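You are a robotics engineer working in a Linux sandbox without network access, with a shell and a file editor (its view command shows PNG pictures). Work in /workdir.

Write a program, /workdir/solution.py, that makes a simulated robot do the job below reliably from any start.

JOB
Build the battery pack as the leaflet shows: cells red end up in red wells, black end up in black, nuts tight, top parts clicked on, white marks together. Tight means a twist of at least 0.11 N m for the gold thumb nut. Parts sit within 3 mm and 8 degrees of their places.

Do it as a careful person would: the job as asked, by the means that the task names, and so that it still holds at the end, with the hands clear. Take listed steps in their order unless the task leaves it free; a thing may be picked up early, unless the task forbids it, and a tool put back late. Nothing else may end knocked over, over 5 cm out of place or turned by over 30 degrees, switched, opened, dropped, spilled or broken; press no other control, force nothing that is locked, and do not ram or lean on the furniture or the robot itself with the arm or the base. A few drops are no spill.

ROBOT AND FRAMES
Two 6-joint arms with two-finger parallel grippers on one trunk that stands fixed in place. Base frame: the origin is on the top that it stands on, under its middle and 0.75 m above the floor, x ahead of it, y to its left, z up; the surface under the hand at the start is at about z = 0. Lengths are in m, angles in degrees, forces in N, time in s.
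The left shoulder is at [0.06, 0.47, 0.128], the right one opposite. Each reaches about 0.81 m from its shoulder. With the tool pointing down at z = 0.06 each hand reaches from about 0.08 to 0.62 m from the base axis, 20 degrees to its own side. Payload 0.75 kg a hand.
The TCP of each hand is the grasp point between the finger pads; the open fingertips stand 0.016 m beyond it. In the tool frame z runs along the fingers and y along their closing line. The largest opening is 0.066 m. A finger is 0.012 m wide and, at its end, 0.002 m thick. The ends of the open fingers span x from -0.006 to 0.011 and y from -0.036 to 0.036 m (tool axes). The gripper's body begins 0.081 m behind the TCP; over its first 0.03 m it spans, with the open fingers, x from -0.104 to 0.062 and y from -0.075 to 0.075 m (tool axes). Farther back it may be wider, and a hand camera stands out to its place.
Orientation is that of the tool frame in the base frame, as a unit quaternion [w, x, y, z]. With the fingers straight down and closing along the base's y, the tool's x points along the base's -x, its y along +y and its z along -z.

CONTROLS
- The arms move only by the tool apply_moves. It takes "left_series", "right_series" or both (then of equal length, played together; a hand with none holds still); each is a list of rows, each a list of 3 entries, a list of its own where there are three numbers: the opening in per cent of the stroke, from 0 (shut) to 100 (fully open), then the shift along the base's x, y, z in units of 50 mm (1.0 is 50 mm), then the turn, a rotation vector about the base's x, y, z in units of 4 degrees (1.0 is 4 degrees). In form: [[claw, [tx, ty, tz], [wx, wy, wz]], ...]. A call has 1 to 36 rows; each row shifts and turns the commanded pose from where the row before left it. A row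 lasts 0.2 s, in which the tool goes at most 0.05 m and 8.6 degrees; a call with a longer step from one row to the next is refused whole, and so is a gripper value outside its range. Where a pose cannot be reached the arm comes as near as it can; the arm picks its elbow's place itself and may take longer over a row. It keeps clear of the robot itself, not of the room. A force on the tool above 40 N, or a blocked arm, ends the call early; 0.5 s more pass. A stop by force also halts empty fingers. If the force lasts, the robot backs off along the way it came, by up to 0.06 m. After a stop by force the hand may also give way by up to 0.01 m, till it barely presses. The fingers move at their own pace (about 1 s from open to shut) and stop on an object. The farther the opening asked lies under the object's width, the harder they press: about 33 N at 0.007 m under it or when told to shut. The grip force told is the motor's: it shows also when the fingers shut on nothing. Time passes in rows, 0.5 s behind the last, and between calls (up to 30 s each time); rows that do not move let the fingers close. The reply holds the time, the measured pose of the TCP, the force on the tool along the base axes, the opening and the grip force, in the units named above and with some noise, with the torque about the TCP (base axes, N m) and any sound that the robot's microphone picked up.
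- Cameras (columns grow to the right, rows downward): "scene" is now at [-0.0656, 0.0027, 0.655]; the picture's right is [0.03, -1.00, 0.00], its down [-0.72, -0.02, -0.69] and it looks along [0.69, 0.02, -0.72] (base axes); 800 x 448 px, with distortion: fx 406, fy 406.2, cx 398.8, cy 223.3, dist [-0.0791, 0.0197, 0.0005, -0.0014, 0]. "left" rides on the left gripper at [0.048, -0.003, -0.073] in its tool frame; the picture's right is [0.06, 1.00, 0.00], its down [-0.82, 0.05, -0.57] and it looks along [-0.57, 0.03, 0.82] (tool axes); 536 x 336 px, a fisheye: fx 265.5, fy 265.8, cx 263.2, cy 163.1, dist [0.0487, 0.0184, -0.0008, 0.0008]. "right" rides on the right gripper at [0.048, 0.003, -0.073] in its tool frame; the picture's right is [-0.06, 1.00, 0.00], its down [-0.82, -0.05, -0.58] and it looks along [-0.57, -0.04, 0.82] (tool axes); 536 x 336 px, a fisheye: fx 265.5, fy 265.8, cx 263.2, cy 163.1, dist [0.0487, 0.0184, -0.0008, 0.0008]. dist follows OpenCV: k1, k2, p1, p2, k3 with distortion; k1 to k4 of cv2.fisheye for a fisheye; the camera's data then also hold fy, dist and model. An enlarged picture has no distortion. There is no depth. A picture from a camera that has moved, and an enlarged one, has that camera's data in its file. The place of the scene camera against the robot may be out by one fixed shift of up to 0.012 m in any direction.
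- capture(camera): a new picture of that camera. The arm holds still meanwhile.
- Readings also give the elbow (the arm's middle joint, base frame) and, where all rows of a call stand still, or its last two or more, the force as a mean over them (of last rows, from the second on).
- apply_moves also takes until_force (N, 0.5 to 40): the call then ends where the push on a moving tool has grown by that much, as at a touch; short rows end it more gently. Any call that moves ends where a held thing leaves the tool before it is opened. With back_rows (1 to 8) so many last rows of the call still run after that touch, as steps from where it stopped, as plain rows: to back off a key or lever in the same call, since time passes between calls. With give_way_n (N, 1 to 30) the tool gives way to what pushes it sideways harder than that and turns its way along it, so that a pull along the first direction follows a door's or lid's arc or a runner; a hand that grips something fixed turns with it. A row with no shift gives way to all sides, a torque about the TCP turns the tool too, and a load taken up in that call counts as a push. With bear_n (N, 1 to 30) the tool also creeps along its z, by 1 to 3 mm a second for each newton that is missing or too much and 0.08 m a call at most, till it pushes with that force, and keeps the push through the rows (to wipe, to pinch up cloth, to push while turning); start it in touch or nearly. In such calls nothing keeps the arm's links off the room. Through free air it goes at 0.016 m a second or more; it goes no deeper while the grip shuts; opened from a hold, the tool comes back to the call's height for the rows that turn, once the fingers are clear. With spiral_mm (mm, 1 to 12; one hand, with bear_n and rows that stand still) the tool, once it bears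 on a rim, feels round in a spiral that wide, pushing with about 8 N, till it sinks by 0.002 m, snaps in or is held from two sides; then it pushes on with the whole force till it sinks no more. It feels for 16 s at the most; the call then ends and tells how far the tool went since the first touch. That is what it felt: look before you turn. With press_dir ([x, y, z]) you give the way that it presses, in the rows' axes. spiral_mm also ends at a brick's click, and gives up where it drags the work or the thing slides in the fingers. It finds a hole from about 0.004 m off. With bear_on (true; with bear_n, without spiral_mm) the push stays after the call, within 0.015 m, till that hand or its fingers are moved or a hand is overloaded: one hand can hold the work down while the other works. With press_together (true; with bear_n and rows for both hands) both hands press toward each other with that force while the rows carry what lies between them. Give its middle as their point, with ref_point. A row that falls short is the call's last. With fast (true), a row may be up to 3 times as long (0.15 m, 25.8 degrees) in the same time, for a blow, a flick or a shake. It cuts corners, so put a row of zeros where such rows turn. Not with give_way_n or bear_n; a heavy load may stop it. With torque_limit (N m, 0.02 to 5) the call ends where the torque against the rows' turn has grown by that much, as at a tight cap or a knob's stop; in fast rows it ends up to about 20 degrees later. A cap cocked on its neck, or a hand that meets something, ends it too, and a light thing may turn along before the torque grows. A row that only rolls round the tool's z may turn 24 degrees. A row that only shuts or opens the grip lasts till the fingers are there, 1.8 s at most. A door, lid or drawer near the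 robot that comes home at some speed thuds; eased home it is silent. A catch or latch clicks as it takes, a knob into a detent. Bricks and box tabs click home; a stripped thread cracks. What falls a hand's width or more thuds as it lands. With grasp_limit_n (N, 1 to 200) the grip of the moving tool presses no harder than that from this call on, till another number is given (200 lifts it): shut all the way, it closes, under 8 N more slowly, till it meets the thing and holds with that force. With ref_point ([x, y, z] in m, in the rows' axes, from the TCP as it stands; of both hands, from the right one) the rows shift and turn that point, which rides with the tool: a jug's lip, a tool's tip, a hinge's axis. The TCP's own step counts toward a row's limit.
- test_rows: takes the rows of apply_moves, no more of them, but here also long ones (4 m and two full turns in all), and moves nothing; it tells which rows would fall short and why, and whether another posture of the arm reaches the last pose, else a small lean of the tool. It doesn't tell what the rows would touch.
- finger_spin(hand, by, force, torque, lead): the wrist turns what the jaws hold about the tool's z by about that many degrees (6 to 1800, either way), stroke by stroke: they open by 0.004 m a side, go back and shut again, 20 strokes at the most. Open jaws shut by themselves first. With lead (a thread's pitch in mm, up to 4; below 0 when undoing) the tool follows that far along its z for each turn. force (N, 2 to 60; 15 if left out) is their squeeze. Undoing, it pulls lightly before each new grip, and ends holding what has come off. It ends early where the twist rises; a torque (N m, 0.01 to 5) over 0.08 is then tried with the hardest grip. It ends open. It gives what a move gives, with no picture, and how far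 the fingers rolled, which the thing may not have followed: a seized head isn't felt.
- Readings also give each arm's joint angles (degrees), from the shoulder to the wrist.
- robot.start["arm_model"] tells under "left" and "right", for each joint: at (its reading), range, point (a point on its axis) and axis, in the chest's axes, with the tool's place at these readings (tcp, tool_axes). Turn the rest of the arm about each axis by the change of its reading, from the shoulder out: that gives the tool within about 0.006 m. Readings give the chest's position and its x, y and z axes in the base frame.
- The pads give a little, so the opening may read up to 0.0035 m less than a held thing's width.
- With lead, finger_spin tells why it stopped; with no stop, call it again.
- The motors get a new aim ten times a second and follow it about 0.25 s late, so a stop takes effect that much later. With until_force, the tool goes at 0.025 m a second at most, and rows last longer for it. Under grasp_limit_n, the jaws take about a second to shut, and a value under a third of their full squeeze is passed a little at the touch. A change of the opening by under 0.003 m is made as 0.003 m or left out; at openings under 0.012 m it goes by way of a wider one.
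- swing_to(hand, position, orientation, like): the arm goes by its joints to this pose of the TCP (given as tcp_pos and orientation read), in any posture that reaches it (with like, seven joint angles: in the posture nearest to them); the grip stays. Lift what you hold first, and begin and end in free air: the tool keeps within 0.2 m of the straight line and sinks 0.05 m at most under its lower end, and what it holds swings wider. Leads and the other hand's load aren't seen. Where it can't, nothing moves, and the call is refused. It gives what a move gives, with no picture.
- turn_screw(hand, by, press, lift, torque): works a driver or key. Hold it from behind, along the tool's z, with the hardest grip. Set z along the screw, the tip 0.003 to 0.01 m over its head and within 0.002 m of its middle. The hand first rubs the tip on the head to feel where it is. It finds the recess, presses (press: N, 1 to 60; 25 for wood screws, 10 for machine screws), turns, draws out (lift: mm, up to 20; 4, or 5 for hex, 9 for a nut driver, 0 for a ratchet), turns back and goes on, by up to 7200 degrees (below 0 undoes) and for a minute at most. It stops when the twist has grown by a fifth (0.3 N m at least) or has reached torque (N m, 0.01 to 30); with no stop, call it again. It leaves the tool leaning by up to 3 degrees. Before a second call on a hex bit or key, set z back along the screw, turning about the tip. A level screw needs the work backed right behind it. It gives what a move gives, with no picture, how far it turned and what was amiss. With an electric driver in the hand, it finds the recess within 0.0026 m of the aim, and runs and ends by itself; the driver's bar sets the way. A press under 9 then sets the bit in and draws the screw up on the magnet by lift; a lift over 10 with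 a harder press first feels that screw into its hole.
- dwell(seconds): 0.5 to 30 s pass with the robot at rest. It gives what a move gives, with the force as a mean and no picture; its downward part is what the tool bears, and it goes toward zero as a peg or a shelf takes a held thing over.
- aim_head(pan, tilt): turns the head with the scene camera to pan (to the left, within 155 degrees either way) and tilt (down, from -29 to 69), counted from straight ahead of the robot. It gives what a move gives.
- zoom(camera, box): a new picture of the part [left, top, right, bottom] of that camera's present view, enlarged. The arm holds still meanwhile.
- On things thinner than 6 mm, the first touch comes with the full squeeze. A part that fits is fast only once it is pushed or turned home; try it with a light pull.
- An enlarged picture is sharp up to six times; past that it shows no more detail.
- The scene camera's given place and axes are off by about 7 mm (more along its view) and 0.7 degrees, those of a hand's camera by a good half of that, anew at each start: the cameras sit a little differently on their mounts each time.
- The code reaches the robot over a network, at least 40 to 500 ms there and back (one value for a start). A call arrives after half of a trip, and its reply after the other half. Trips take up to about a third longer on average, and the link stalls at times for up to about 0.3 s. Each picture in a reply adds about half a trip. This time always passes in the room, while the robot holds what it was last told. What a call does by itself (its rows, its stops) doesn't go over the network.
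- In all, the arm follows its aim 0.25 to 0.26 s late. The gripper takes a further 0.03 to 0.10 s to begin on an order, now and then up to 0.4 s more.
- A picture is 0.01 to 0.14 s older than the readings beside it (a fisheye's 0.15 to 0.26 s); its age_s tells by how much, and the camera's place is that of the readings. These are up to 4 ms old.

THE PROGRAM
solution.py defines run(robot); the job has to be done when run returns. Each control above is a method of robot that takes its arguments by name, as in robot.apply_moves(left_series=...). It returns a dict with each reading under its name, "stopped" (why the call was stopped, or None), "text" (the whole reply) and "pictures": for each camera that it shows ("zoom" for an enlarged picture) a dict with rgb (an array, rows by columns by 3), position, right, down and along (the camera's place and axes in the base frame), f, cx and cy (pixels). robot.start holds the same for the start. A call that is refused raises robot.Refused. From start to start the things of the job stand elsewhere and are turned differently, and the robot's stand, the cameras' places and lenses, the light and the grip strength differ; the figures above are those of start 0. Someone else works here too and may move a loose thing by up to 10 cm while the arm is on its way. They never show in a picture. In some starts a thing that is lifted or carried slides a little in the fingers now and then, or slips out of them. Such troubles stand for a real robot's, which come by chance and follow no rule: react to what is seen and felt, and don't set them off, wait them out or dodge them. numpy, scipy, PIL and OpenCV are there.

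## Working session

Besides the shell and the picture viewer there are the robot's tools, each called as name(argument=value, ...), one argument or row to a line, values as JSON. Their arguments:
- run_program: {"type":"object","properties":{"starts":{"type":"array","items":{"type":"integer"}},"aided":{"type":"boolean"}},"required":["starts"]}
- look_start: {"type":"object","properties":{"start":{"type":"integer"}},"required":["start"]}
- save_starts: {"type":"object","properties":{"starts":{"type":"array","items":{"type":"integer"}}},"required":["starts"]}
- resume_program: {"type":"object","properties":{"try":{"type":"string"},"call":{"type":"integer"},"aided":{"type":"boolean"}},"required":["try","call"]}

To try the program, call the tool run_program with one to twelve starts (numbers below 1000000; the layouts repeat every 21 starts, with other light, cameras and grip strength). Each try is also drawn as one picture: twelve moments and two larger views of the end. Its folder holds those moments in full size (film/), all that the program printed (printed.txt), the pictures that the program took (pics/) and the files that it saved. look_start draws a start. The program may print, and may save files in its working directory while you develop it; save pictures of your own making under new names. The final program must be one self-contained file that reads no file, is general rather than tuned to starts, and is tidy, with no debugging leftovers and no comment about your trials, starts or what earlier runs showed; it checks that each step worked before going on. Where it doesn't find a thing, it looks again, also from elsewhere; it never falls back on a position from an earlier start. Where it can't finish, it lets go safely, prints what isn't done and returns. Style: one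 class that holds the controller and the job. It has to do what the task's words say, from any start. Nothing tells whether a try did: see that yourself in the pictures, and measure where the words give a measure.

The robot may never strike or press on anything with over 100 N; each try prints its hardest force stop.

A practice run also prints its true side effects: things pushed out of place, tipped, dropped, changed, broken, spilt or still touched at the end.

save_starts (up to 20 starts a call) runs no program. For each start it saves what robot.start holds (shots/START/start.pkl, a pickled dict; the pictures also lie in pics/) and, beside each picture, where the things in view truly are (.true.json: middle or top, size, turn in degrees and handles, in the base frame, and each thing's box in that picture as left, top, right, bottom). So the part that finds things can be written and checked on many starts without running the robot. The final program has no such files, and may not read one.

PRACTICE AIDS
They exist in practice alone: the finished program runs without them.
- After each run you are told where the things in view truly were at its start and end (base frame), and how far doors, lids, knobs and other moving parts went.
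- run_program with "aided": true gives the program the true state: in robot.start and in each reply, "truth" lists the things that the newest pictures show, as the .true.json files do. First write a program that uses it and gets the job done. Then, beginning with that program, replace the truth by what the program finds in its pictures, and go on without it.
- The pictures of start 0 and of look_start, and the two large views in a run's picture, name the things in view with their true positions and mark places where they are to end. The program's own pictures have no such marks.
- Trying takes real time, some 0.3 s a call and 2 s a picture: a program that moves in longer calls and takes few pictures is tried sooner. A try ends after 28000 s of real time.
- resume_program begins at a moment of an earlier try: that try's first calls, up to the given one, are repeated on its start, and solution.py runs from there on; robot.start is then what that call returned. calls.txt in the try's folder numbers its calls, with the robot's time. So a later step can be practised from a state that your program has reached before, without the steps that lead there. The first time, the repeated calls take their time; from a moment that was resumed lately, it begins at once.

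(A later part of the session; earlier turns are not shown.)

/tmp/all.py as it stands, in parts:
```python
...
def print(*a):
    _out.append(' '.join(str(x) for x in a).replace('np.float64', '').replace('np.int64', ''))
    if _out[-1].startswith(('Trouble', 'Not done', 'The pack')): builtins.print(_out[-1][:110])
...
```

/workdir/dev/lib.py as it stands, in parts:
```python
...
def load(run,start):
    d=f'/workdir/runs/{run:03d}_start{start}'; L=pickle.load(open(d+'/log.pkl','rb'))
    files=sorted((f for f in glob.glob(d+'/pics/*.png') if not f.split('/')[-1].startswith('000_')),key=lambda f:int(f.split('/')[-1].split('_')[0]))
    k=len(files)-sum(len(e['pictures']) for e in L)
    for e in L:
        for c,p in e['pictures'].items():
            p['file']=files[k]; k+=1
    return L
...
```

```bash
cd /workdir; cat dev/pic.py; python3 - <<'E'
import pickle, numpy as np
np.set_printoptions(precision=1, suppress=True, linewidth=200)
L=pickle.load(open('runs/030_start70/log.pkl','rb'))
for n in list(range(836,856))+list(range(976,1000)):
    e=L[n-1]
    print(n,e['control'],'>'.join(e['who'][-4:]), np.array(e.get('left_tcp_pos',[0]))*1000, e.get('left_wrist_force'), e.get('left_opening'), e.get('heard'), (e.get('stopped') or '')[:30], len(e['args'].get('left_series',[])))
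E
```

```text
# pic.py run start call... : raw pictures of those calls
import sys,glob,pickle,cv2,numpy as np
sys.path.append('/workdir'); from mont import mont
run,st=map(int,sys.argv[1:3]); d=f'/workdir/runs/{run:03d}_start{st}'; L=pickle.load(open(d+'/log.pkl','rb'))
files=sorted((f for f in glob.glob(d+'/pics/*.png') if not f.split('/')[-1].startswith('000_')),key=lambda f:int(f.split('/')[-1].split('_')[0]))
k=len(files)-sum(len(e['pictures']) for e in L); F={}
for n,e in enumerate(L,1):
    for c in e['pictures']: F[n]=files[k]; k+=1
ims=[cv2.imread(F[int(n)]) for n in sys.argv[3:]]
ims=[cv2.copyMakeBorder(i,0,max(0,450-i.shape[0]),0,max(0,640-i.shape[1]),0)[:450,:640] if i.shape[1]<=640 else cv2.copyMakeBorder(j:=cv2.resize(i,None,fx=640/i.shape[1],fy=640/i.shape[1],interpolation=cv2.INTER_AREA),0,max(0,450-j.shape[0]),0,0,0)[:450] for i in ims]
mont(ims,'/workdir/v/a.png',2)
836 zoom tiles>tiles>head_view>view [0] None None None  0
837 apply_moves pick>travel>drive>play [578.3 458.6  58.9] [-1.3, 0.0, 2.7] 0.0359 None  21
838 dwell pick>look>look>both_views [578.3 458.8  58.1] [-6.7, -0.4, 1.4] 0.0359 None  0
839 zoom look>both_views>head_view>view [0] None None None  0
840 zoom look>both_views>hand_view>view [0] None None None  0
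841 apply_moves settle>nudge>drive>play [580.4 460.3  43.7] [0.7, -0.5, 3.4] 0.0359 None  4
842 dwell pick>look>look>both_views [580.3 460.3  43.4] [0.4, -0.7, 3.8] 0.0359 None  0
843 zoom look>both_views>head_view>view [0] None None None  0
844 zoom look>both_views>hand_view>view [0] None None None  0
845 apply_moves pick>nudge>drive>play [579.8 460.4  22.8] [-0.5, 0.1, 3.9] 0.0359 None  5
846 apply_moves close_on>set_jaws>drive>play [580.5 455.8  22.4] [-5.5, 0.2, 3.0] 0.0213 None  3
847 apply_moves rise>glide>drive>play [574.9 457.   39.6] [1.6, -0.9, -19.6] 0.0211 None  8
848 apply_moves insert>travel>drive>play [574.4 456.9  34.5] [-14.4, 0.3, -0.7] 0.0207 None stopped in row 4 (left hand):  16
849 apply_moves insert>travel>drive>play [579.9 456.   38.8] [20.4, -0.9, -2.2] 0.0205 None  3
850 apply_moves rise>glide>drive>play [580.7 456.   72.3] [4.8, 1.2, -6.8] 0.0205 None  7
851 zoom tiles>tiles>head_view>view [0] None None None  0
852 zoom tiles>tiles>head_view>view [0] None None None  0
853 zoom tiles>tiles>head_view>view [0] None None None  0
854 apply_moves lay_down>travel>drive>play [571.8 168.4  49. ] [15.3, -5.3, -4.2] 0.0205 None  19
855 dwell lay_down>look>look>both_views [571.7 168.4  49.2] [15.6, -6.7, -4.4] 0.0205 None  0
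976 apply_moves feel>nudge>drive>play [535.2 105.4 136. ] [16.1, -13.0, 7.2] 0.0203 None  2
977 apply_moves feel>nudge>drive>play [537.2 106.1 137.8] [-12.7, 10.0, -5.3] 0.0203 None  2
978 apply_moves feel>nudge>drive>play [537.  106.1 136.4] [9.5, -8.3, 3.8] 0.0203 None  2
979 apply_moves feel>nudge>drive>play [536.8 106.1 136.3] [6.1, -4.8, 1.0] 0.0203 None  2
980 dwell look_at_held>look>look>both_views [536.6 106.3 136.3] [5.7, -4.5, 1.1] 0.0203 None  0
981 zoom look>both_views>head_view>view [0] None None None  0
982 zoom look>both_views>hand_view>view [0] None None None  0
983 apply_moves insert>glide>drive>play [502.1 130.8 118.7] [-11.5, 8.7, -2.3] 0.0203 None  11
984 apply_moves settle>nudge>drive>play [504.5 128.  114.1] [23.7, -17.3, 3.5] 0.0203 None  7
985 apply_moves settle>nudge>drive>play [504.8 129.  125.8] [24.2, -17.6, 3.5] 0.0203 None  7
986 apply_moves settle>nudge>drive>play [504. 128. 126.] [22.9, -18.3, 3.0] 0.0203 None  6
987 dwell look_at_held>look>look>both_views [503.9 128.1 126.3] [21.6, -17.5, 4.0] 0.0203 None  0
988 zoom look>both_views>head_view>view [0] None None None  0
989 zoom look>both_views>hand_view>view [0] None None None  0
990 apply_moves settle>nudge>drive>play [522.3 116.3 131.5] [11.2, -8.3, 1.2] 0.0203 None  6
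991 apply_moves settle>nudge>drive>play [516.7 120.5 131.5] [-13.5, 10.4, -4.1] 0.0203 None  3
992 apply_moves settle>nudge>drive>play [517.7 119.9 120.4] [8.2, -5.9, 2.6] 0.0203 None  3
993 apply_moves feel>nudge>drive>play [519.5 118.6 122.6] [-10.9, 7.5, -1.6] 0.0203 None  2
994 dwell look_at_held>look>look>both_views [519.5 118.6 122.6] [-10.1, 7.8, -1.6] 0.0203 None  0
995 zoom look>both_views>head_view>view [0] None None None  0
996 zoom look>both_views>hand_view>view [0] None None None  0
997 apply_moves bring>insert>swing>play [519.5 118.6 122.6] [-8.4, 6.1, -1.1] 0.0203 None  2
998 apply_moves bring>insert>drive>play [519.6 118.6 122.5] [-8.8, 5.9, -1.4] 0.0203 None  1
999 apply_moves let_go>set_jaws>drive>play [519.8 119.4 119. ] [6.6, -4.4, 2.9] 0.0304 None  3
```

```bash
cd /workdir; python3 - <<'E'
import pickle, numpy as np
np.set_printoptions(precision=1, suppress=True, linewidth=200)
L=pickle.load(open('runs/030_start70/log.pkl','rb'))
for n in [845,846,847,848,849,850,979,983,984,985,986,990,991,992]:
    e=L[n-1]
    print(n,e['left_joint angles'], 'aim',e['pre']['left']['aim'], 'read',e['post']['left']['read'], e['text'][:150].replace('\n','|'))
print(np.array([r[1]+r[2] for r in L[982]['args']['left_series']])*[50,50,50,4,4,4])
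E
python3 dev/pic.py 30 70 839 840 843 844 851 852
```

```text
845 [1.9, 43.0, 0.0, 63.5, -2.3, 78.0, 15.1] aim [ -1.9  42.8  63.6   2.3  78.1 -15.4] read [ -1.9  42.9  63.6   2.3  78.  -15. ] t: 1267.4|left_tcp_pos: [0.5798, 0.4604, 0.0228]|left_orientation: [-0.036, -0.109, 0.993, 0.025]|left_wrist_force: [-0.5, 0.1, 3.9]|left_moment: [-0.
846 [2.3, 43.1, 0.0, 63.4, -2.2, 78.0, 13.6] aim [ -1.9  42.9  63.6   2.3  78.  -15. ] read [ -2.4  43.1  63.3   2.2  78.1 -13.6] t: 1272.6|left_tcp_pos: [0.5805, 0.4558, 0.0224]|left_orientation: [-0.036, -0.093, 0.995, 0.024]|left_wrist_force: [-5.5, 0.2, 3.0]|left_mean force: 
847 [2.3, 43.0, 0.0, 60.3, -2.1, 83.9, 13.6] aim [ -1.9  40.7  60.    2.3  83.8 -15.1] read [ -2.3  43.   60.2   2.1  84.  -13.7] t: 1274.9|left_tcp_pos: [0.5749, 0.457, 0.0396]|left_orientation: [-0.06, -0.096, 0.993, 0.027]|left_wrist_force: [1.6, -0.9, -19.6]|left_moment: [0.1
848 [2.3, 43.4, 0.0, 60.6, -2.4, 83.5, 12.9] aim [-36.2  24.2  77.8  -6.8  38.6  18.2] read [ -2.4  43.4  60.6   2.4  83.5 -12.9] t: 1276.8|left_tcp_pos: [0.5744, 0.4569, 0.0345]|left_orientation: [-0.062, -0.088, 0.994, 0.029]|left_wrist_force: [-14.4, 0.3, -0.7]|left_moment: [0
849 [2.4, 43.1, 0.0, 60.2, -2.1, 82.6, 13.2] aim [ -2.4  43.4  60.6   2.4  83.5 -12.9] read [ -2.4  43.1  60.2   2.1  82.6 -13.3] t: 1278.0|left_tcp_pos: [0.5799, 0.456, 0.0388]|left_orientation: [-0.048, -0.092, 0.994, 0.025]|left_wrist_force: [20.4, -0.9, -2.2]|left_mean force:
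850 [2.4, 41.5, 0.0, 56.6, -2.1, 87.6, 13.6] aim [ -2.4  41.5  56.3   2.1  88.  -13.4] read [ -2.4  41.4  56.7   2.2  87.4 -13.6] t: 1280.1|left_tcp_pos: [0.5807, 0.456, 0.0723]|left_orientation: [-0.045, -0.096, 0.994, 0.026]|left_wrist_force: [4.8, 1.2, -6.8]|left_moment: [-0.1
979 [38.5, 44.6, 0.0, 39.7, -3.5, 81.7, -5.5] aim [-38.5  45.5  39.4   3.2  82.2   5.2] read [-38.5  44.4  40.    3.4  81.5   5.5] t: 1423.2|left_tcp_pos: [0.5368, 0.1061, 0.1363]|left_orientation: [0.126, 0.372, 0.92, -0.006]|left_wrist_force: [6.1, -4.8, 1.0]|left_moment: [-0.29
983 [38.1, 51.7, 0.0, 28.5, -1.8, 102.9, -8.1] aim [-38.2  68.1  -6.4   2.1 119.8   9. ] read [-38.1  51.7  28.4   1.8 102.9   8. ] t: 1428.2|left_tcp_pos: [0.5021, 0.1308, 0.1187]|left_orientation: [-0.022, 0.389, 0.921, 0.022]|left_wrist_force: [-11.5, 8.7, -2.3]|left_moment: [-0
984 [38.1, 51.8, 0.0, 29.1, -1.6, 101.4, -8.7] aim [-38.1  67.3  -4.5   1.8 118.6   9. ] read [-38.1  51.8  29.2   1.6 101.3   8.7] t: 1430.3|left_tcp_pos: [0.5045, 0.128, 0.1141]|left_orientation: [-0.016, 0.395, 0.918, 0.018]|left_wrist_force: [23.7, -17.3, 3.5]|left_moment: [0.1
985 [38.2, 50.9, 0.0, 28.8, -1.9, 101.8, -8.2] aim [-38.1  67.3  -4.4   1.7 118.5   8.7] read [-38.1  50.8  28.9   1.9 101.7   8.1] t: 1432.3|left_tcp_pos: [0.5048, 0.129, 0.1258]|left_orientation: [-0.007, 0.39, 0.921, 0.019]|left_wrist_force: [24.2, -17.6, 3.5]|left_moment: [0.2,
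986 [38.1, 51.5, 0.0, 27.5, -1.6, 102.7, -8.6] aim [-38.1  67.2  -4.2   1.9 118.4   9.2] read [-38.2  51.6  27.2   1.6 102.9   8.5] t: 1434.3|left_tcp_pos: [0.504, 0.128, 0.126]|left_orientation: [-0.011, 0.393, 0.919, 0.017]|left_wrist_force: [22.9, -18.3, 3.0]|left_moment: [0.26,
990 [38.1, 53.9, 0.0, 21.8, -2.1, 100.4, -10.0] aim [-38.2  56.7  17.6   2.2 102.6   9.8] read [-38.1  54.4  20.8   2.1 100.9   9.9] t: 1438.2|left_tcp_pos: [0.5223, 0.1163, 0.1315]|left_orientation: [0.037, 0.403, 0.914, 0.009]|left_wrist_force: [11.2, -8.3, 1.2]|left_moment: [0.06
991 [38.1, 54.2, 0.0, 21.2, -2.1, 102.7, -10.5] aim [-38.1  55.1  20.8   2.1 102.9  10.5] read [-38.1  54.   21.5   2.1 102.5  10.4] t: 1439.5|left_tcp_pos: [0.5167, 0.1205, 0.1315]|left_orientation: [0.021, 0.407, 0.913, 0.013]|left_wrist_force: [-13.5, 10.4, -4.1]|left_moment: [-0
992 [38.1, 55.3, 0.0, 21.1, -2.1, 102.4, -10.5] aim [-38.1  55.   21.1   2.1 102.5  10.4] read [-38.1  55.4  21.    2.1 102.5  10.4] t: 1440.7|left_tcp_pos: [0.5177, 0.1199, 0.1204]|left_orientation: [0.014, 0.407, 0.913, 0.015]|left_wrist_force: [8.2, -5.9, 2.6]|left_moment: [0.16,
[[  2.2   0.8  -8.1   1.3   2.   -0.1]
 [ -0.   -0.1   0.6   0.9   1.3  -0.1]
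 [ -0.3  -0.1   0.5   0.8   1.3  -0. ]
 [-10.2   6.9  -4.4   0.7   1.5   0.4]
 [ -4.5   3.2  -4.    1.2   1.7  -0.3]
 [ -4.2   2.9  -1.4   0.9   1.3  -0.3]
 [ -4.1   2.9  -1.4   0.9   1.3  -0.3]
 [ -4.1   2.9  -1.4   0.9   1.3  -0.3]
 [ -4.1   2.8  -1.3   0.9   1.3  -0.3]
 [ -4.1   2.8  -1.3   0.9   1.3  -0.4]
 [  0.    0.    0.    0.    0.    0. ]]
(1350, 1280, 3)
```

View /workdir/v/a.png

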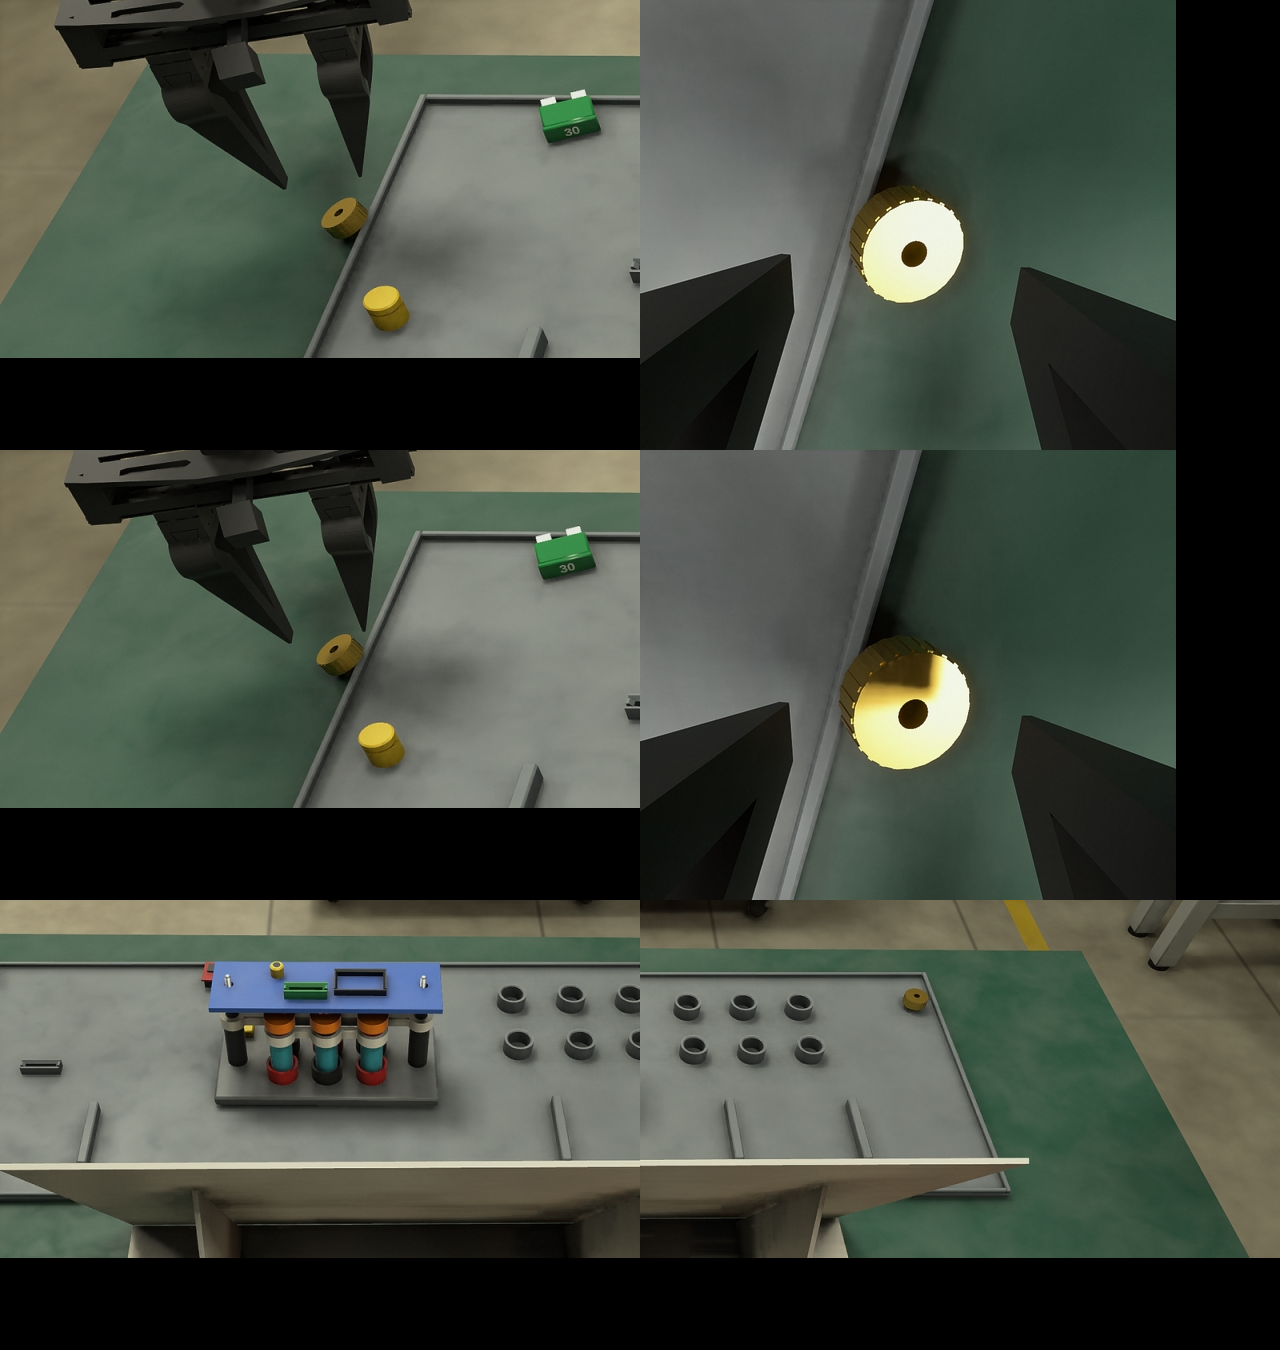

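```bash
cd /workdir; cat src/20_arm.py src/25_parts.py
```

```text
# ---------------------------------------------------------------- the arms

UPPER_ARM, FOREARM, HAND = np.array([59.55, 0, 300]), 300, 200
JOINT_LOW = np.array([-170, -100, 17, -150, 8, -168])
JOINT_HIGH = np.array([170, 66, 165, 150, 120, 168])
JOINT_AXES = (2, 1, 1, 2, 1, 2)
FRICTION = np.array([0.12, 0.55, 0.25, 0.08, 0.1, 0.1])
STIFFNESS = np.radians([43, 265, 227, 78, 37, 10.4]) * 1000
LINK_WEIGHTS = np.array([[0, 0, 0], [1, 0.3, 0.4], [0, 0.7, 0], [0, 0, 0.4], [0, 0, 0.2], [0, 0, 0]])
PASSING_ERROR = np.repeat([0.8, 0.2], 3)
ERROR_SPREAD = np.r_[0.8, 0.8, 0.8, 2.5, 2.5, 2.5,    # joint offsets
                     10, 10, 2,                       # place of the shoulder
                     [0.4] * 6,                       # sag that the motors do not sense
                     1, 1,                            # lengths of the upper arm and the forearm
                     [0.7] * 3, [0.4] * 3,            # place of the fingers on the wrist
                     PASSING_ERROR]                   # what holds only near the present pose
FULL_OPENING = 66
TIP = np.array([3.0, 0, 16])
BLOCKED = 1000.0


def joint_frames(shoulder, q):
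    """The frames of the six joints and of the tool, for one or many sets of joint angles."""
    frames = [hinge(2, q[..., 0], shoulder)]
    for k, (axis, at) in enumerate([(1, 0 * Z), (1, UPPER_ARM), (2, FOREARM * Z), (1, 0 * Z), (2, 0 * Z)], 1):
        frames.append(frames[-1] @ hinge(axis, q[..., k], at))
    return frames + [frames[-1] @ pose(HAND * Z)]


def tool_pose(shoulder, q):
    return joint_frames(shoulder, q)[-1]


def joint_angles(shoulder, T):
    """The joint angles for one or many tool poses; a pose too far off gives an elbow angle out of range."""
    wrist = T[..., :3, 3] - HAND * T[..., :3, 2] - shoulder
    upper, kink = norm(UPPER_ARM), np.arctan2(UPPER_ARM[0], UPPER_ARM[2])
    bend = np.arccos(np.clip(((wrist ** 2).sum(-1) - upper ** 2 - FOREARM ** 2) / (2 * upper * FOREARM), -1, 1))
    waist = np.arctan2(wrist[..., 1], wrist[..., 0])
    lift = (np.arctan2(norm(wrist[..., :2], axis=-1), wrist[..., 2]) - kink
            - np.arctan2(FOREARM * np.sin(bend), upper + FOREARM * np.cos(bend)))
    forearm = hinge(2, np.degrees(waist)) @ hinge(1, np.degrees(lift + bend + kink))
    M = np.swapaxes(forearm, -1, -2) @ T
    return np.degrees(np.stack([waist, lift, bend + kink, np.arctan2(M[..., 1, 2], M[..., 0, 2]),
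                                np.arccos(np.clip(M[..., 2, 2], -1, 1)), np.arctan2(M[..., 2, 1], -M[..., 2, 0])], -1))


def joint_room(q):
    return np.minimum(q - JOINT_LOW, JOINT_HIGH - q).min(-1)


def jacobian(shoulder, q, point=None):
    """The shift of a point (the TCP if none is given) and the turn of the tool for one degree of each joint."""
    *frames, T = joint_frames(shoulder, q)
    axes = np.array([F[:3, axis] for F, axis in zip(frames, JOINT_AXES)])
    levers = (T[:3, 3] if point is None else point) - np.array([F[:3, 3] for F in frames])
    return np.vstack([np.radians(np.cross(axes, levers)).T, axes.T])


def sag(q):
    """How far each joint hangs behind its command under the weight of the arm."""
    frames = joint_frames(0 * Z, q)
    axes = np.array([F[:3, axis] for F, axis in zip(frames, JOINT_AXES)])
    links = np.array([frames[1][:3, :3] @ unit(UPPER_ARM), frames[2][:3, 2], frames[6][:3, 2]])
    return (LINK_WEIGHTS * (axes @ np.cross(links, Z).T)).sum(1)


def error_map(arm, read):
    """How the true pose of a hand moves with each of the arm's unknown errors (see ERROR_SPREAD)."""
    q = read + arm.errors[:6]
    frames, J = joint_frames(arm.shoulder, q), jacobian(arm.shoulder, q)
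    stretch = np.vstack([np.c_[frames[1][:3, 2], frames[2][:3, 2]], np.zeros((3, 2))])
    R = frames[-1][:3, :3]
    return np.hstack([J, np.eye(6)[:, :3], J * sag(q), stretch, block_diag(R, R), np.eye(6)])


def true_pose(arm, read):
    """Where a hand truly is at these joint readings, by what is known of the arm's errors."""
    return twisted(tool_pose(arm.shoulder, read + arm.errors[:6]), error_map(arm, read)[:, 6:] @ arm.errors[6:])


def reading_for(arm, T):
    """The joint readings at which a hand truly is at a pose."""
    wanted = joint_angles(arm.base, T)
    read = wanted - arm.errors[:6]
    for _ in range(2):
        read = read + wrap(wanted - joint_angles(arm.base, true_pose(arm, read)))
    return read


def finger(side, sections):
    return hull(BLACK, [(x, side * y, z) for z, xs, ys in sections for x in xs for y in ys])


FINGER_SECTIONS = [(16, (-2, 8), (0, 1.6)), (-30, (-19.2, 16.9), (4.8, 22.3)), (-80, (-28, 28), (8, 32))]
FINGERTIPS = [solid(finger(side, FINGER_SECTIONS[:2])) for side in (1, -1)]
FINGER_ROOTS = [solid(finger(side, FINGER_SECTIONS[1:])) for side in (1, -1)]
PALM = solid(box(BLACK, 4, 0, (-110, -81), 30, 75), box(BLACK, 50, 0, (-95, -66), 14, 14),
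             box(BLACK, -5, 0, (-150, -110), 32, 27), box(BLACK, -72, 0, (-156, -100), 34, 24))
PALM_CORNERS = PALM.points[ConvexHull(PALM.points).vertices]
LINKS = [(1, solid(box(BLACK, 0, 0, (60, 300), 20, 20), box(BLACK, 30, 0, (275, 325), 52, 46))),
         (2, solid(hull(BLACK, np.vstack([around([0, 0, 13], [13, 54, 26]), around([0, 0, 76], [13, 22, 1])])),
                   box(BLACK, 0, 0, (76, 200), 13, 22))),
         (3, solid(box(BLACK, 0, 0, (-100, 15), 24, 32), box(BLACK, 0, 0, (-100, -55), 24, 42))),
         (4, solid(box(BLACK, 0, 0, (-15, 60), 24, 38)))]

for piece, least, ample in ([(tip, 0.4, 3) for tip in FINGERTIPS] + [(root, 1.5, 10) for root in FINGER_ROOTS]
                            + [(PALM, 4, 20)] + [(link, 6, 35) for _, link in LINKS]):
    piece.least, piece.ample, piece.probes = least, ample, thinned(piece.points, ample / 2 + 1)


def arm_bodies(base, T, opening):
    """The two fingertips, the roots of the fingers, the palm and the links of an arm whose hand is at T."""
    frames = joint_frames(base, joint_angles(base, T))
    jaws = [T @ pose(side * opening / 2 * Y) for side in (1, -1, 1, -1)]
    return ([body(shape, jaw) for shape, jaw in zip(FINGERTIPS + FINGER_ROOTS, jaws)] + [body(PALM, T)]
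            + [body(shape, frames[k]) for k, shape in LINKS])


def crowding(movers, obstacles, berth=0):
    """A cost that grows as moving bodies come near the obstacles, and is BLOCKED where they come too near.

    Each body wants the room that is ample for it, or the berth if that is wider.
    """
    cost = 0
    for mover in movers:
        shape, room = mover.shape, max(mover.shape.ample, berth)
        distances = norm(obstacles.middles - middle(mover), axis=1) - obstacles.radii
        near = [thing for thing, distance in zip(obstacles.bodies, distances) if distance < shape.radius + room]
        gap = min(gaps(place(mover.T, shape.probes), near, room).min(), gaps(obstacles.points, [mover], room).min())
        if gap < shape.least:
            return BLOCKED
        cost += 4 * ((room - gap) / (room - shape.least)) ** 2
    return cost


def obstacle_set(bodies):
    return Record(bodies=bodies, middles=np.array([middle(thing) for thing in bodies]),
                  radii=np.array([thing.shape.radius for thing in bodies]),
                  points=thinned(np.vstack([place(thing.T, thing.shape.points) for thing in bodies]), 4))


def posture_cost(arm, T, bend=34):
    """How ill each of many hand poses suits an arm; BLOCKED below the bench or with too little bend in the elbow."""
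    q = joint_angles(arm.base, T) - arm.errors[:6]
    room = np.minimum(joint_room(q), 0.8 * (q[..., 2] - bend))
    lowest = place(T, PALM_CORNERS)[..., 2].min(-1)
    cost = (3 * ramp(room, 25, 3) ** 2 + 0.4 * (1 + T[..., 2, 2]) / 0.3 + 0.3 * (q[..., 5] / 150) ** 2
            + 0.3 * (q[..., 3] / 90) ** 2 + 4 * ramp(lowest, 30, 9) ** 2)
    return np.where((room > 3) & (lowest > 9) & (np.abs(q[..., 0]) < 100), cost, BLOCKED)


def aversion(arm, T):
    """A cost for each of many hand poses that grows the more it is like those at which the arm had trouble."""
    return sum(3 * ramp((T[..., :3, :3] * bad[:3, :3]).sum((-1, -2)), 2.5, 3)
               * (norm(T[..., :3, 3] - bad[:3, 3], axis=-1) < 90) for bad in arm.shunned)


def cheapest_chain(steps):
    """The cost and the stops of the cheapest way to take one leg of each step.

    A leg is a pair of sites with the same grasps, and it starts at the pose at which the leg before it ended.
    """
    value, trail, stops = np.zeros(1), [], []
    for legs in steps:
        taken = [value[:, None] + first.least for first, _ in legs]
        given = [before.min(0) + last.least + 6 for before, (_, last) in zip(taken, legs)]
        value = np.min([after.min(1) for after in given], axis=0)
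        trail.append((legs, taken, given))
    spot = value.argmin()
    for legs, taken, given in reversed(trail):
        k = np.argmin([after[spot].min() for after in given])
        hold = given[k][spot].argmin()
        origin = taken[k][:, hold].argmin()
        stops[:0] = [(site, (at, site.cost[at, :, hold].argmin(), hold)) for site, at in zip(legs[k], (origin, spot))]
        spot = origin
    return value.min(), stops
# ---------------------------------------------------------------- the kit

WELLS = [(x, y, RED if (x > 0) == (y == 0) else BLACK) for x in (16.5, -16.5) for y in (38, 0, -38)]
POSTS = (78, -78)
TRAY_FLOOR, WELL_FLOOR, SPACER_SEAT, LINK_SEAT, COVER_SEAT, STUD_TOP = 5, 12, 56, 71, 93, 107
CELL_LENGTH, COVER_FACE = 65, 6
NUT_OPENING, SWING_STEP = 36, 7.5
FIRM_FEEL, LIGHT_FEEL = (3, 4, 5, 5, 5, 5, 5, 5, 5), (3, 2.5, 2.5, 2.5, 2.5, 2.5, 2.5, 4, 5)
STUD_AT, SOCKET_AT, FRAME_AT = (12, 40), (-12, 16), (0, -27)

HOLDER = solid(*[tube(colour, x, y, (WELL_FLOOR, 26), 13.45, 9.6) for x, y, colour in WELLS],
               *[tube(WHITE, x, y, (WELL_FLOOR - 0.2, WELL_FLOOR + 0.1), 6) for x, y, _ in WELLS],
               *[tube(BLACK, 0, y, (WELL_FLOOR, SPACER_SEAT), 8.3) for y in POSTS],
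               *[tube(BLACK, 0, y, (SPACER_SEAT, COVER_SEAT), 5) for y in POSTS],
               *[tube(STEEL, 0, y, (COVER_SEAT, STUD_TOP), 2.4) for y in POSTS],
               box(YELLOW, 34.3, 75.2, (WELL_FLOOR, 20), 7.6, 9), box(WHITE, 38, 0, (WELL_FLOOR, 12.2), 4.6, 35))
HOLDER_PLATE = solid(box(GREY, 0, 0, (0, WELL_FLOOR), 45, 95))
FITTINGS = [*frame(GREY, 0, 0, (0, 4.4), 140, 420, 3.8),
            *[tube(GREY, x, y, (0, 14), 12.9, 10.5) for x in (25, 85) for y in (-170, -225, -280)],
            *[box(GREY, -75, -250 + y, (0, 11.5), 34.7, 3.7) for y in (-55, 55)],
            *[box(GREY, -80, 250 + y, (0, 11.5), 32.5, 3.7) for y in (-55, 55)],
            box(GREY, 0, 250, (0, 8.4), 5.5, 17)]
TRAY, TRAY_FITTINGS = solid(box(GREY, 0, 0, (-TRAY_FLOOR, 0), 140, 420), *FITTINGS), solid(*FITTINGS)
BENCH = solid(box(MAT, -150, 0, (-TRAY_FLOOR - 30, -TRAY_FLOOR), 340, 700))

LEAFLET_FOOT = solid(box(STEEL, 0, 0, (0, 2), 96, 210))
LEAFLET_SHEET = solid(hull(WHITE, [(x + dx, y, z + 0.6 * dx) for x, z in ((96, 4), (-54, 265)) for dx in (0, -3)
                                   for y in (-210, 210)]))
LEAFLET_RIBS = solid(hull(ANY, [(x, y, z) for x, z in ((90, 2), (-85, 2), (-25, 200)) for y in (-128, 128)]))

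UPRIGHT, INVERTED, ON_SIDE, ON_EDGE = np.eye(3), turn(180 * X), turn(90 * Y), turn(90 * X)
SPINS = np.arange(0, 360, 15)
LEANS = np.arange(-175, 181, 5)


def grasp(T, width, cost=0.0, skew=0):
    """A hand's pose in the frame of a part; the span is what the jaws meet, which is wider where they come askew."""
    span = (width + 10 * abs(np.sin(np.radians(skew)))) / np.cos(np.radians(skew))
    return Record(T=T, width=width, cost=cost, skew=skew, span=span)


def grasps(point, width, azimuths, cost=0.0, leans=LEANS, deeper=0.0, higher=0.0):
    """Grasps with the fingertips' middle at a point of the part, for each azimuth and lean of the tool.

    A leaning tool goes so much deeper and higher, which keeps the fingertips' corners well placed.
    """
    found = []
    for azimuth, lean in itertools.product(azimuths, leans):
        slant = np.sin(np.radians(lean))
        ahead = deeper * slant * turn(azimuth * Z) @ X + higher * abs(slant) * Z
        found.append(grasp(pose(point + ahead, tool(azimuth, lean)) @ pose(-TIP), width, cost))
    return found


def kind(name, shape, holds, colour, spins, rests, gates, push):
    """A kind of part.

    colour marks it in a picture, spins are the turns that leave it alike and rests its ways to lie;
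    gates are the heights over its seat at which it meets something, and push is the force that seats it.
    """
    shape.least, shape.ample, shape.probes = 3, 25, thinned(shape.points, 6)
    return Record(name=name, shape=shape, colour=colour, spins=hinge(2, np.array(spins)), rests=rests,
                  grasps=holds, gates=gates, push=push)


FROM_ABOVE, FROM_BELOW = LEANS[np.abs(LEANS) <= 90], LEANS[np.abs(LEANS) >= 90]
ALONG_X, ALONG_Y = (0, 180), (90, 270)

CELL = kind(
    'cell',
    solid(tube(STEEL, 0, 0, (-0.1, 0), 7.6), tube(BLACK, 0, 0, (0, 11.3), 9), tube(TEAL, 0, 0, (11.3, 52.7), 9),
          tube(RED, 0, 0, (52.7, CELL_LENGTH), 9), tube(STEEL, 0, 0, (CELL_LENGTH, 65.2), 4.2)),
    [hold for depth, cost in ((15, 0), (10, 1)) for z, leans in ((CELL_LENGTH - depth, FROM_ABOVE), (depth, FROM_BELOW))
     for hold in grasps(z * Z, 18, [0], cost, leans, deeper=2.5)],
    colour=TEAL, spins=SPINS, rests=[UPRIGHT, INVERTED, ON_SIDE], gates=[14], push=10)
SPACER = kind(
    'spacer frame',
    solid(*[tube(WHITE, x, y, (0, 10), 12.85, 9.6) for x, y, _ in WELLS],
          *[tube(WHITE, 0, y, (0, 10), 10.5, 5.6) for y in POSTS], box(WHITE, 0, 0, (0, 10), 4, 70),
          *[box(WHITE, x, y, (3, 10), 2.6, 8) for x in (-16.5, 16.5) for y in (-19, 19)]),
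    [hold for y in (0, 38, -38) for hold in grasps(y * Y + 3 * Z, 58.7, ALONG_Y, abs(y) / 20, FROM_ABOVE, deeper=2)]
    + grasps(-78 * Y + 3 * Z, 21, [*range(30, 151, 15), *range(210, 331, 15)], 4, FROM_ABOVE, deeper=2),
    colour=WHITE, spins=(0, 180), rests=[UPRIGHT], gates=[36, 21], push=6)
LINK = kind(
    'link',
    solid(*[tube(ORANGE, x, 0, (0, 10), 12.45) for x in (-16.5, 16.5)], box(ORANGE, 0, 0, (7, 10), 16.5, 9),
          box(ORANGE, 0, 0, (10, 22), 16, 5.9)),
    grasps(15 * Z, 12, [0], 0, FROM_ABOVE) + grasps(15.5 * Z, 32, [90], 0.5, FROM_ABOVE, deeper=1)
    + grasps(5 * Z, 58, [90], 2),
    colour=ORANGE, spins=(0, 180), rests=[UPRIGHT, INVERTED, ON_EDGE], gates=[7], push=8)
COVER = kind(
    'cover',
    solid(box(BLUE, 0, 0, (1.8, COVER_FACE), 27.8, 91.9), *[tube(BLACK, 0, y, (5.9, 6.05), 3.3) for y in POSTS],
          tube(YELLOW, *STUD_AT, (6, 15.3), 5.4), box(GREEN, *SOCKET_AT, (6, 14), 5.4, 17.1),
          *frame(BLACK, *FRAME_AT, (6, 11.3), 12.8, 20.8, 2.4), box(WHITE, 17.1, FRAME_AT[1], (6, 6.2), 2.2, 6)),
    [hold for y, aside in ((0, 0), (30, 2), (-30, 2), (55, 5), (-55, 5)) for z, shallow in ((0, 0), (2.8, 2))
     for hold in grasps(y * Y + z * Z, 56, ALONG_Y, aside + shallow, FROM_ABOVE, higher=5)],
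    colour=BLUE, spins=(0,), rests=[UPRIGHT, INVERTED], gates=[14], push=5)
NUT = kind(
    'nut',
    solid(tube(GOLD, 0, 0, (0, 5), 6.3), tube(GOLD, 0, 0, (5, 14), 11), tube(BLACK, 0, 0, (-0.05, 14.05), 2.7)),
    grasps(8 * Z, 22, [0], deeper=2),
    colour=GOLD, spins=SPINS, rests=[UPRIGHT, turn(45 * Y), INVERTED, ON_SIDE], gates=[8.5], push=3)
CAP = kind(
    'cap',
    solid(tube(YELLOW, 0, 0, (0, 15.5), 8.8)),
    grasps(8 * Z, 17.6, [0], deeper=2),
    colour=GOLD, spins=SPINS, rests=[UPRIGHT, ON_SIDE], gates=[9.5], push=34)
FUSE = kind(
    'fuse',
    solid(box(GREEN, 0, 0, (9.8, 28), 3.8, 14), box(GREEN, 0, 0, (28, 31), 4.9, 14.8),
          *[box(WHITE, 0, y, (0, 9.8), 0.4, 4.1) for y in (-8.5, 8.5)]),
    grasps(19 * Z, 28, [0], 0.5) + grasps(23 * Z, 28, [0], 1.5) + grasps(18 * Z, 8, [90], 0, FROM_ABOVE),
    colour=GREEN, spins=(0, 180), rests=[turn(86 * Y), UPRIGHT], gates=[10], push=34)
MODULE = kind(
    'module',
    solid(box(BLACK, 0, 0, (0, 10.2), 9.9, 18.1), box(RED, 0, 0, (10.2, 12), 12.55, 20.05),
          *[box(BLACK, -3, y, (12, 12.4), 5.3, 4.1) for y in (-12, 0, 12)], box(WHITE, 9.9, 0, (12, 12.2), 2.1, 7)),
    grasps(8 * Z, 25, ALONG_Y, higher=6) + grasps(8 * Z, 40, ALONG_X, 0.3, higher=6),
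    colour=RED, spins=(0,), rests=[UPRIGHT, INVERTED], gates=[5.3], push=34)
BASE = kind('holder', HOLDER, [], colour=RED, spins=(0,), rests=[UPRIGHT], gates=[], push=0)
KIT = [(COVER, 1), (CELL, 6), (SPACER, 1), (LINK, 3), (FUSE, 1), (MODULE, 1), (NUT, 2), (CAP, 1)]


def target_place(name, kind, at, R=UPRIGHT, on=None):
    """A place of the pack, in the frame of the holder or of the part that it lies on."""
    return Record(name=name, kind=kind, T=pose(at, R), on=on)


PLACES = ([target_place('a cell in a red well', CELL, [x, y, WELL_FLOOR]) for x, y, colour in WELLS if colour == RED]
          + [target_place('a cell in a black well', CELL, [x, y, WELL_FLOOR + CELL_LENGTH], INVERTED)
             for x, y, colour in WELLS if colour == BLACK]
          + [target_place('the spacer frame', SPACER, [0, 0, SPACER_SEAT])]
          + [target_place('a link', LINK, [0, y, LINK_SEAT]) for y in (-38, 0, 38)]
          + [target_place('the cover', COVER, [0, 0, COVER_SEAT])]
          + [target_place('a thumb nut', NUT, [0, y, COVER_SEAT + COVER_FACE]) for y in POSTS]
          + [target_place('the balance module', MODULE, [*FRAME_AT, COVER_FACE], on=COVER),
             target_place('the fuse', FUSE, [*SOCKET_AT, COVER_FACE], on=COVER),
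             target_place('the dust cap', CAP, [*STUD_AT, COVER_FACE], on=COVER)])
```

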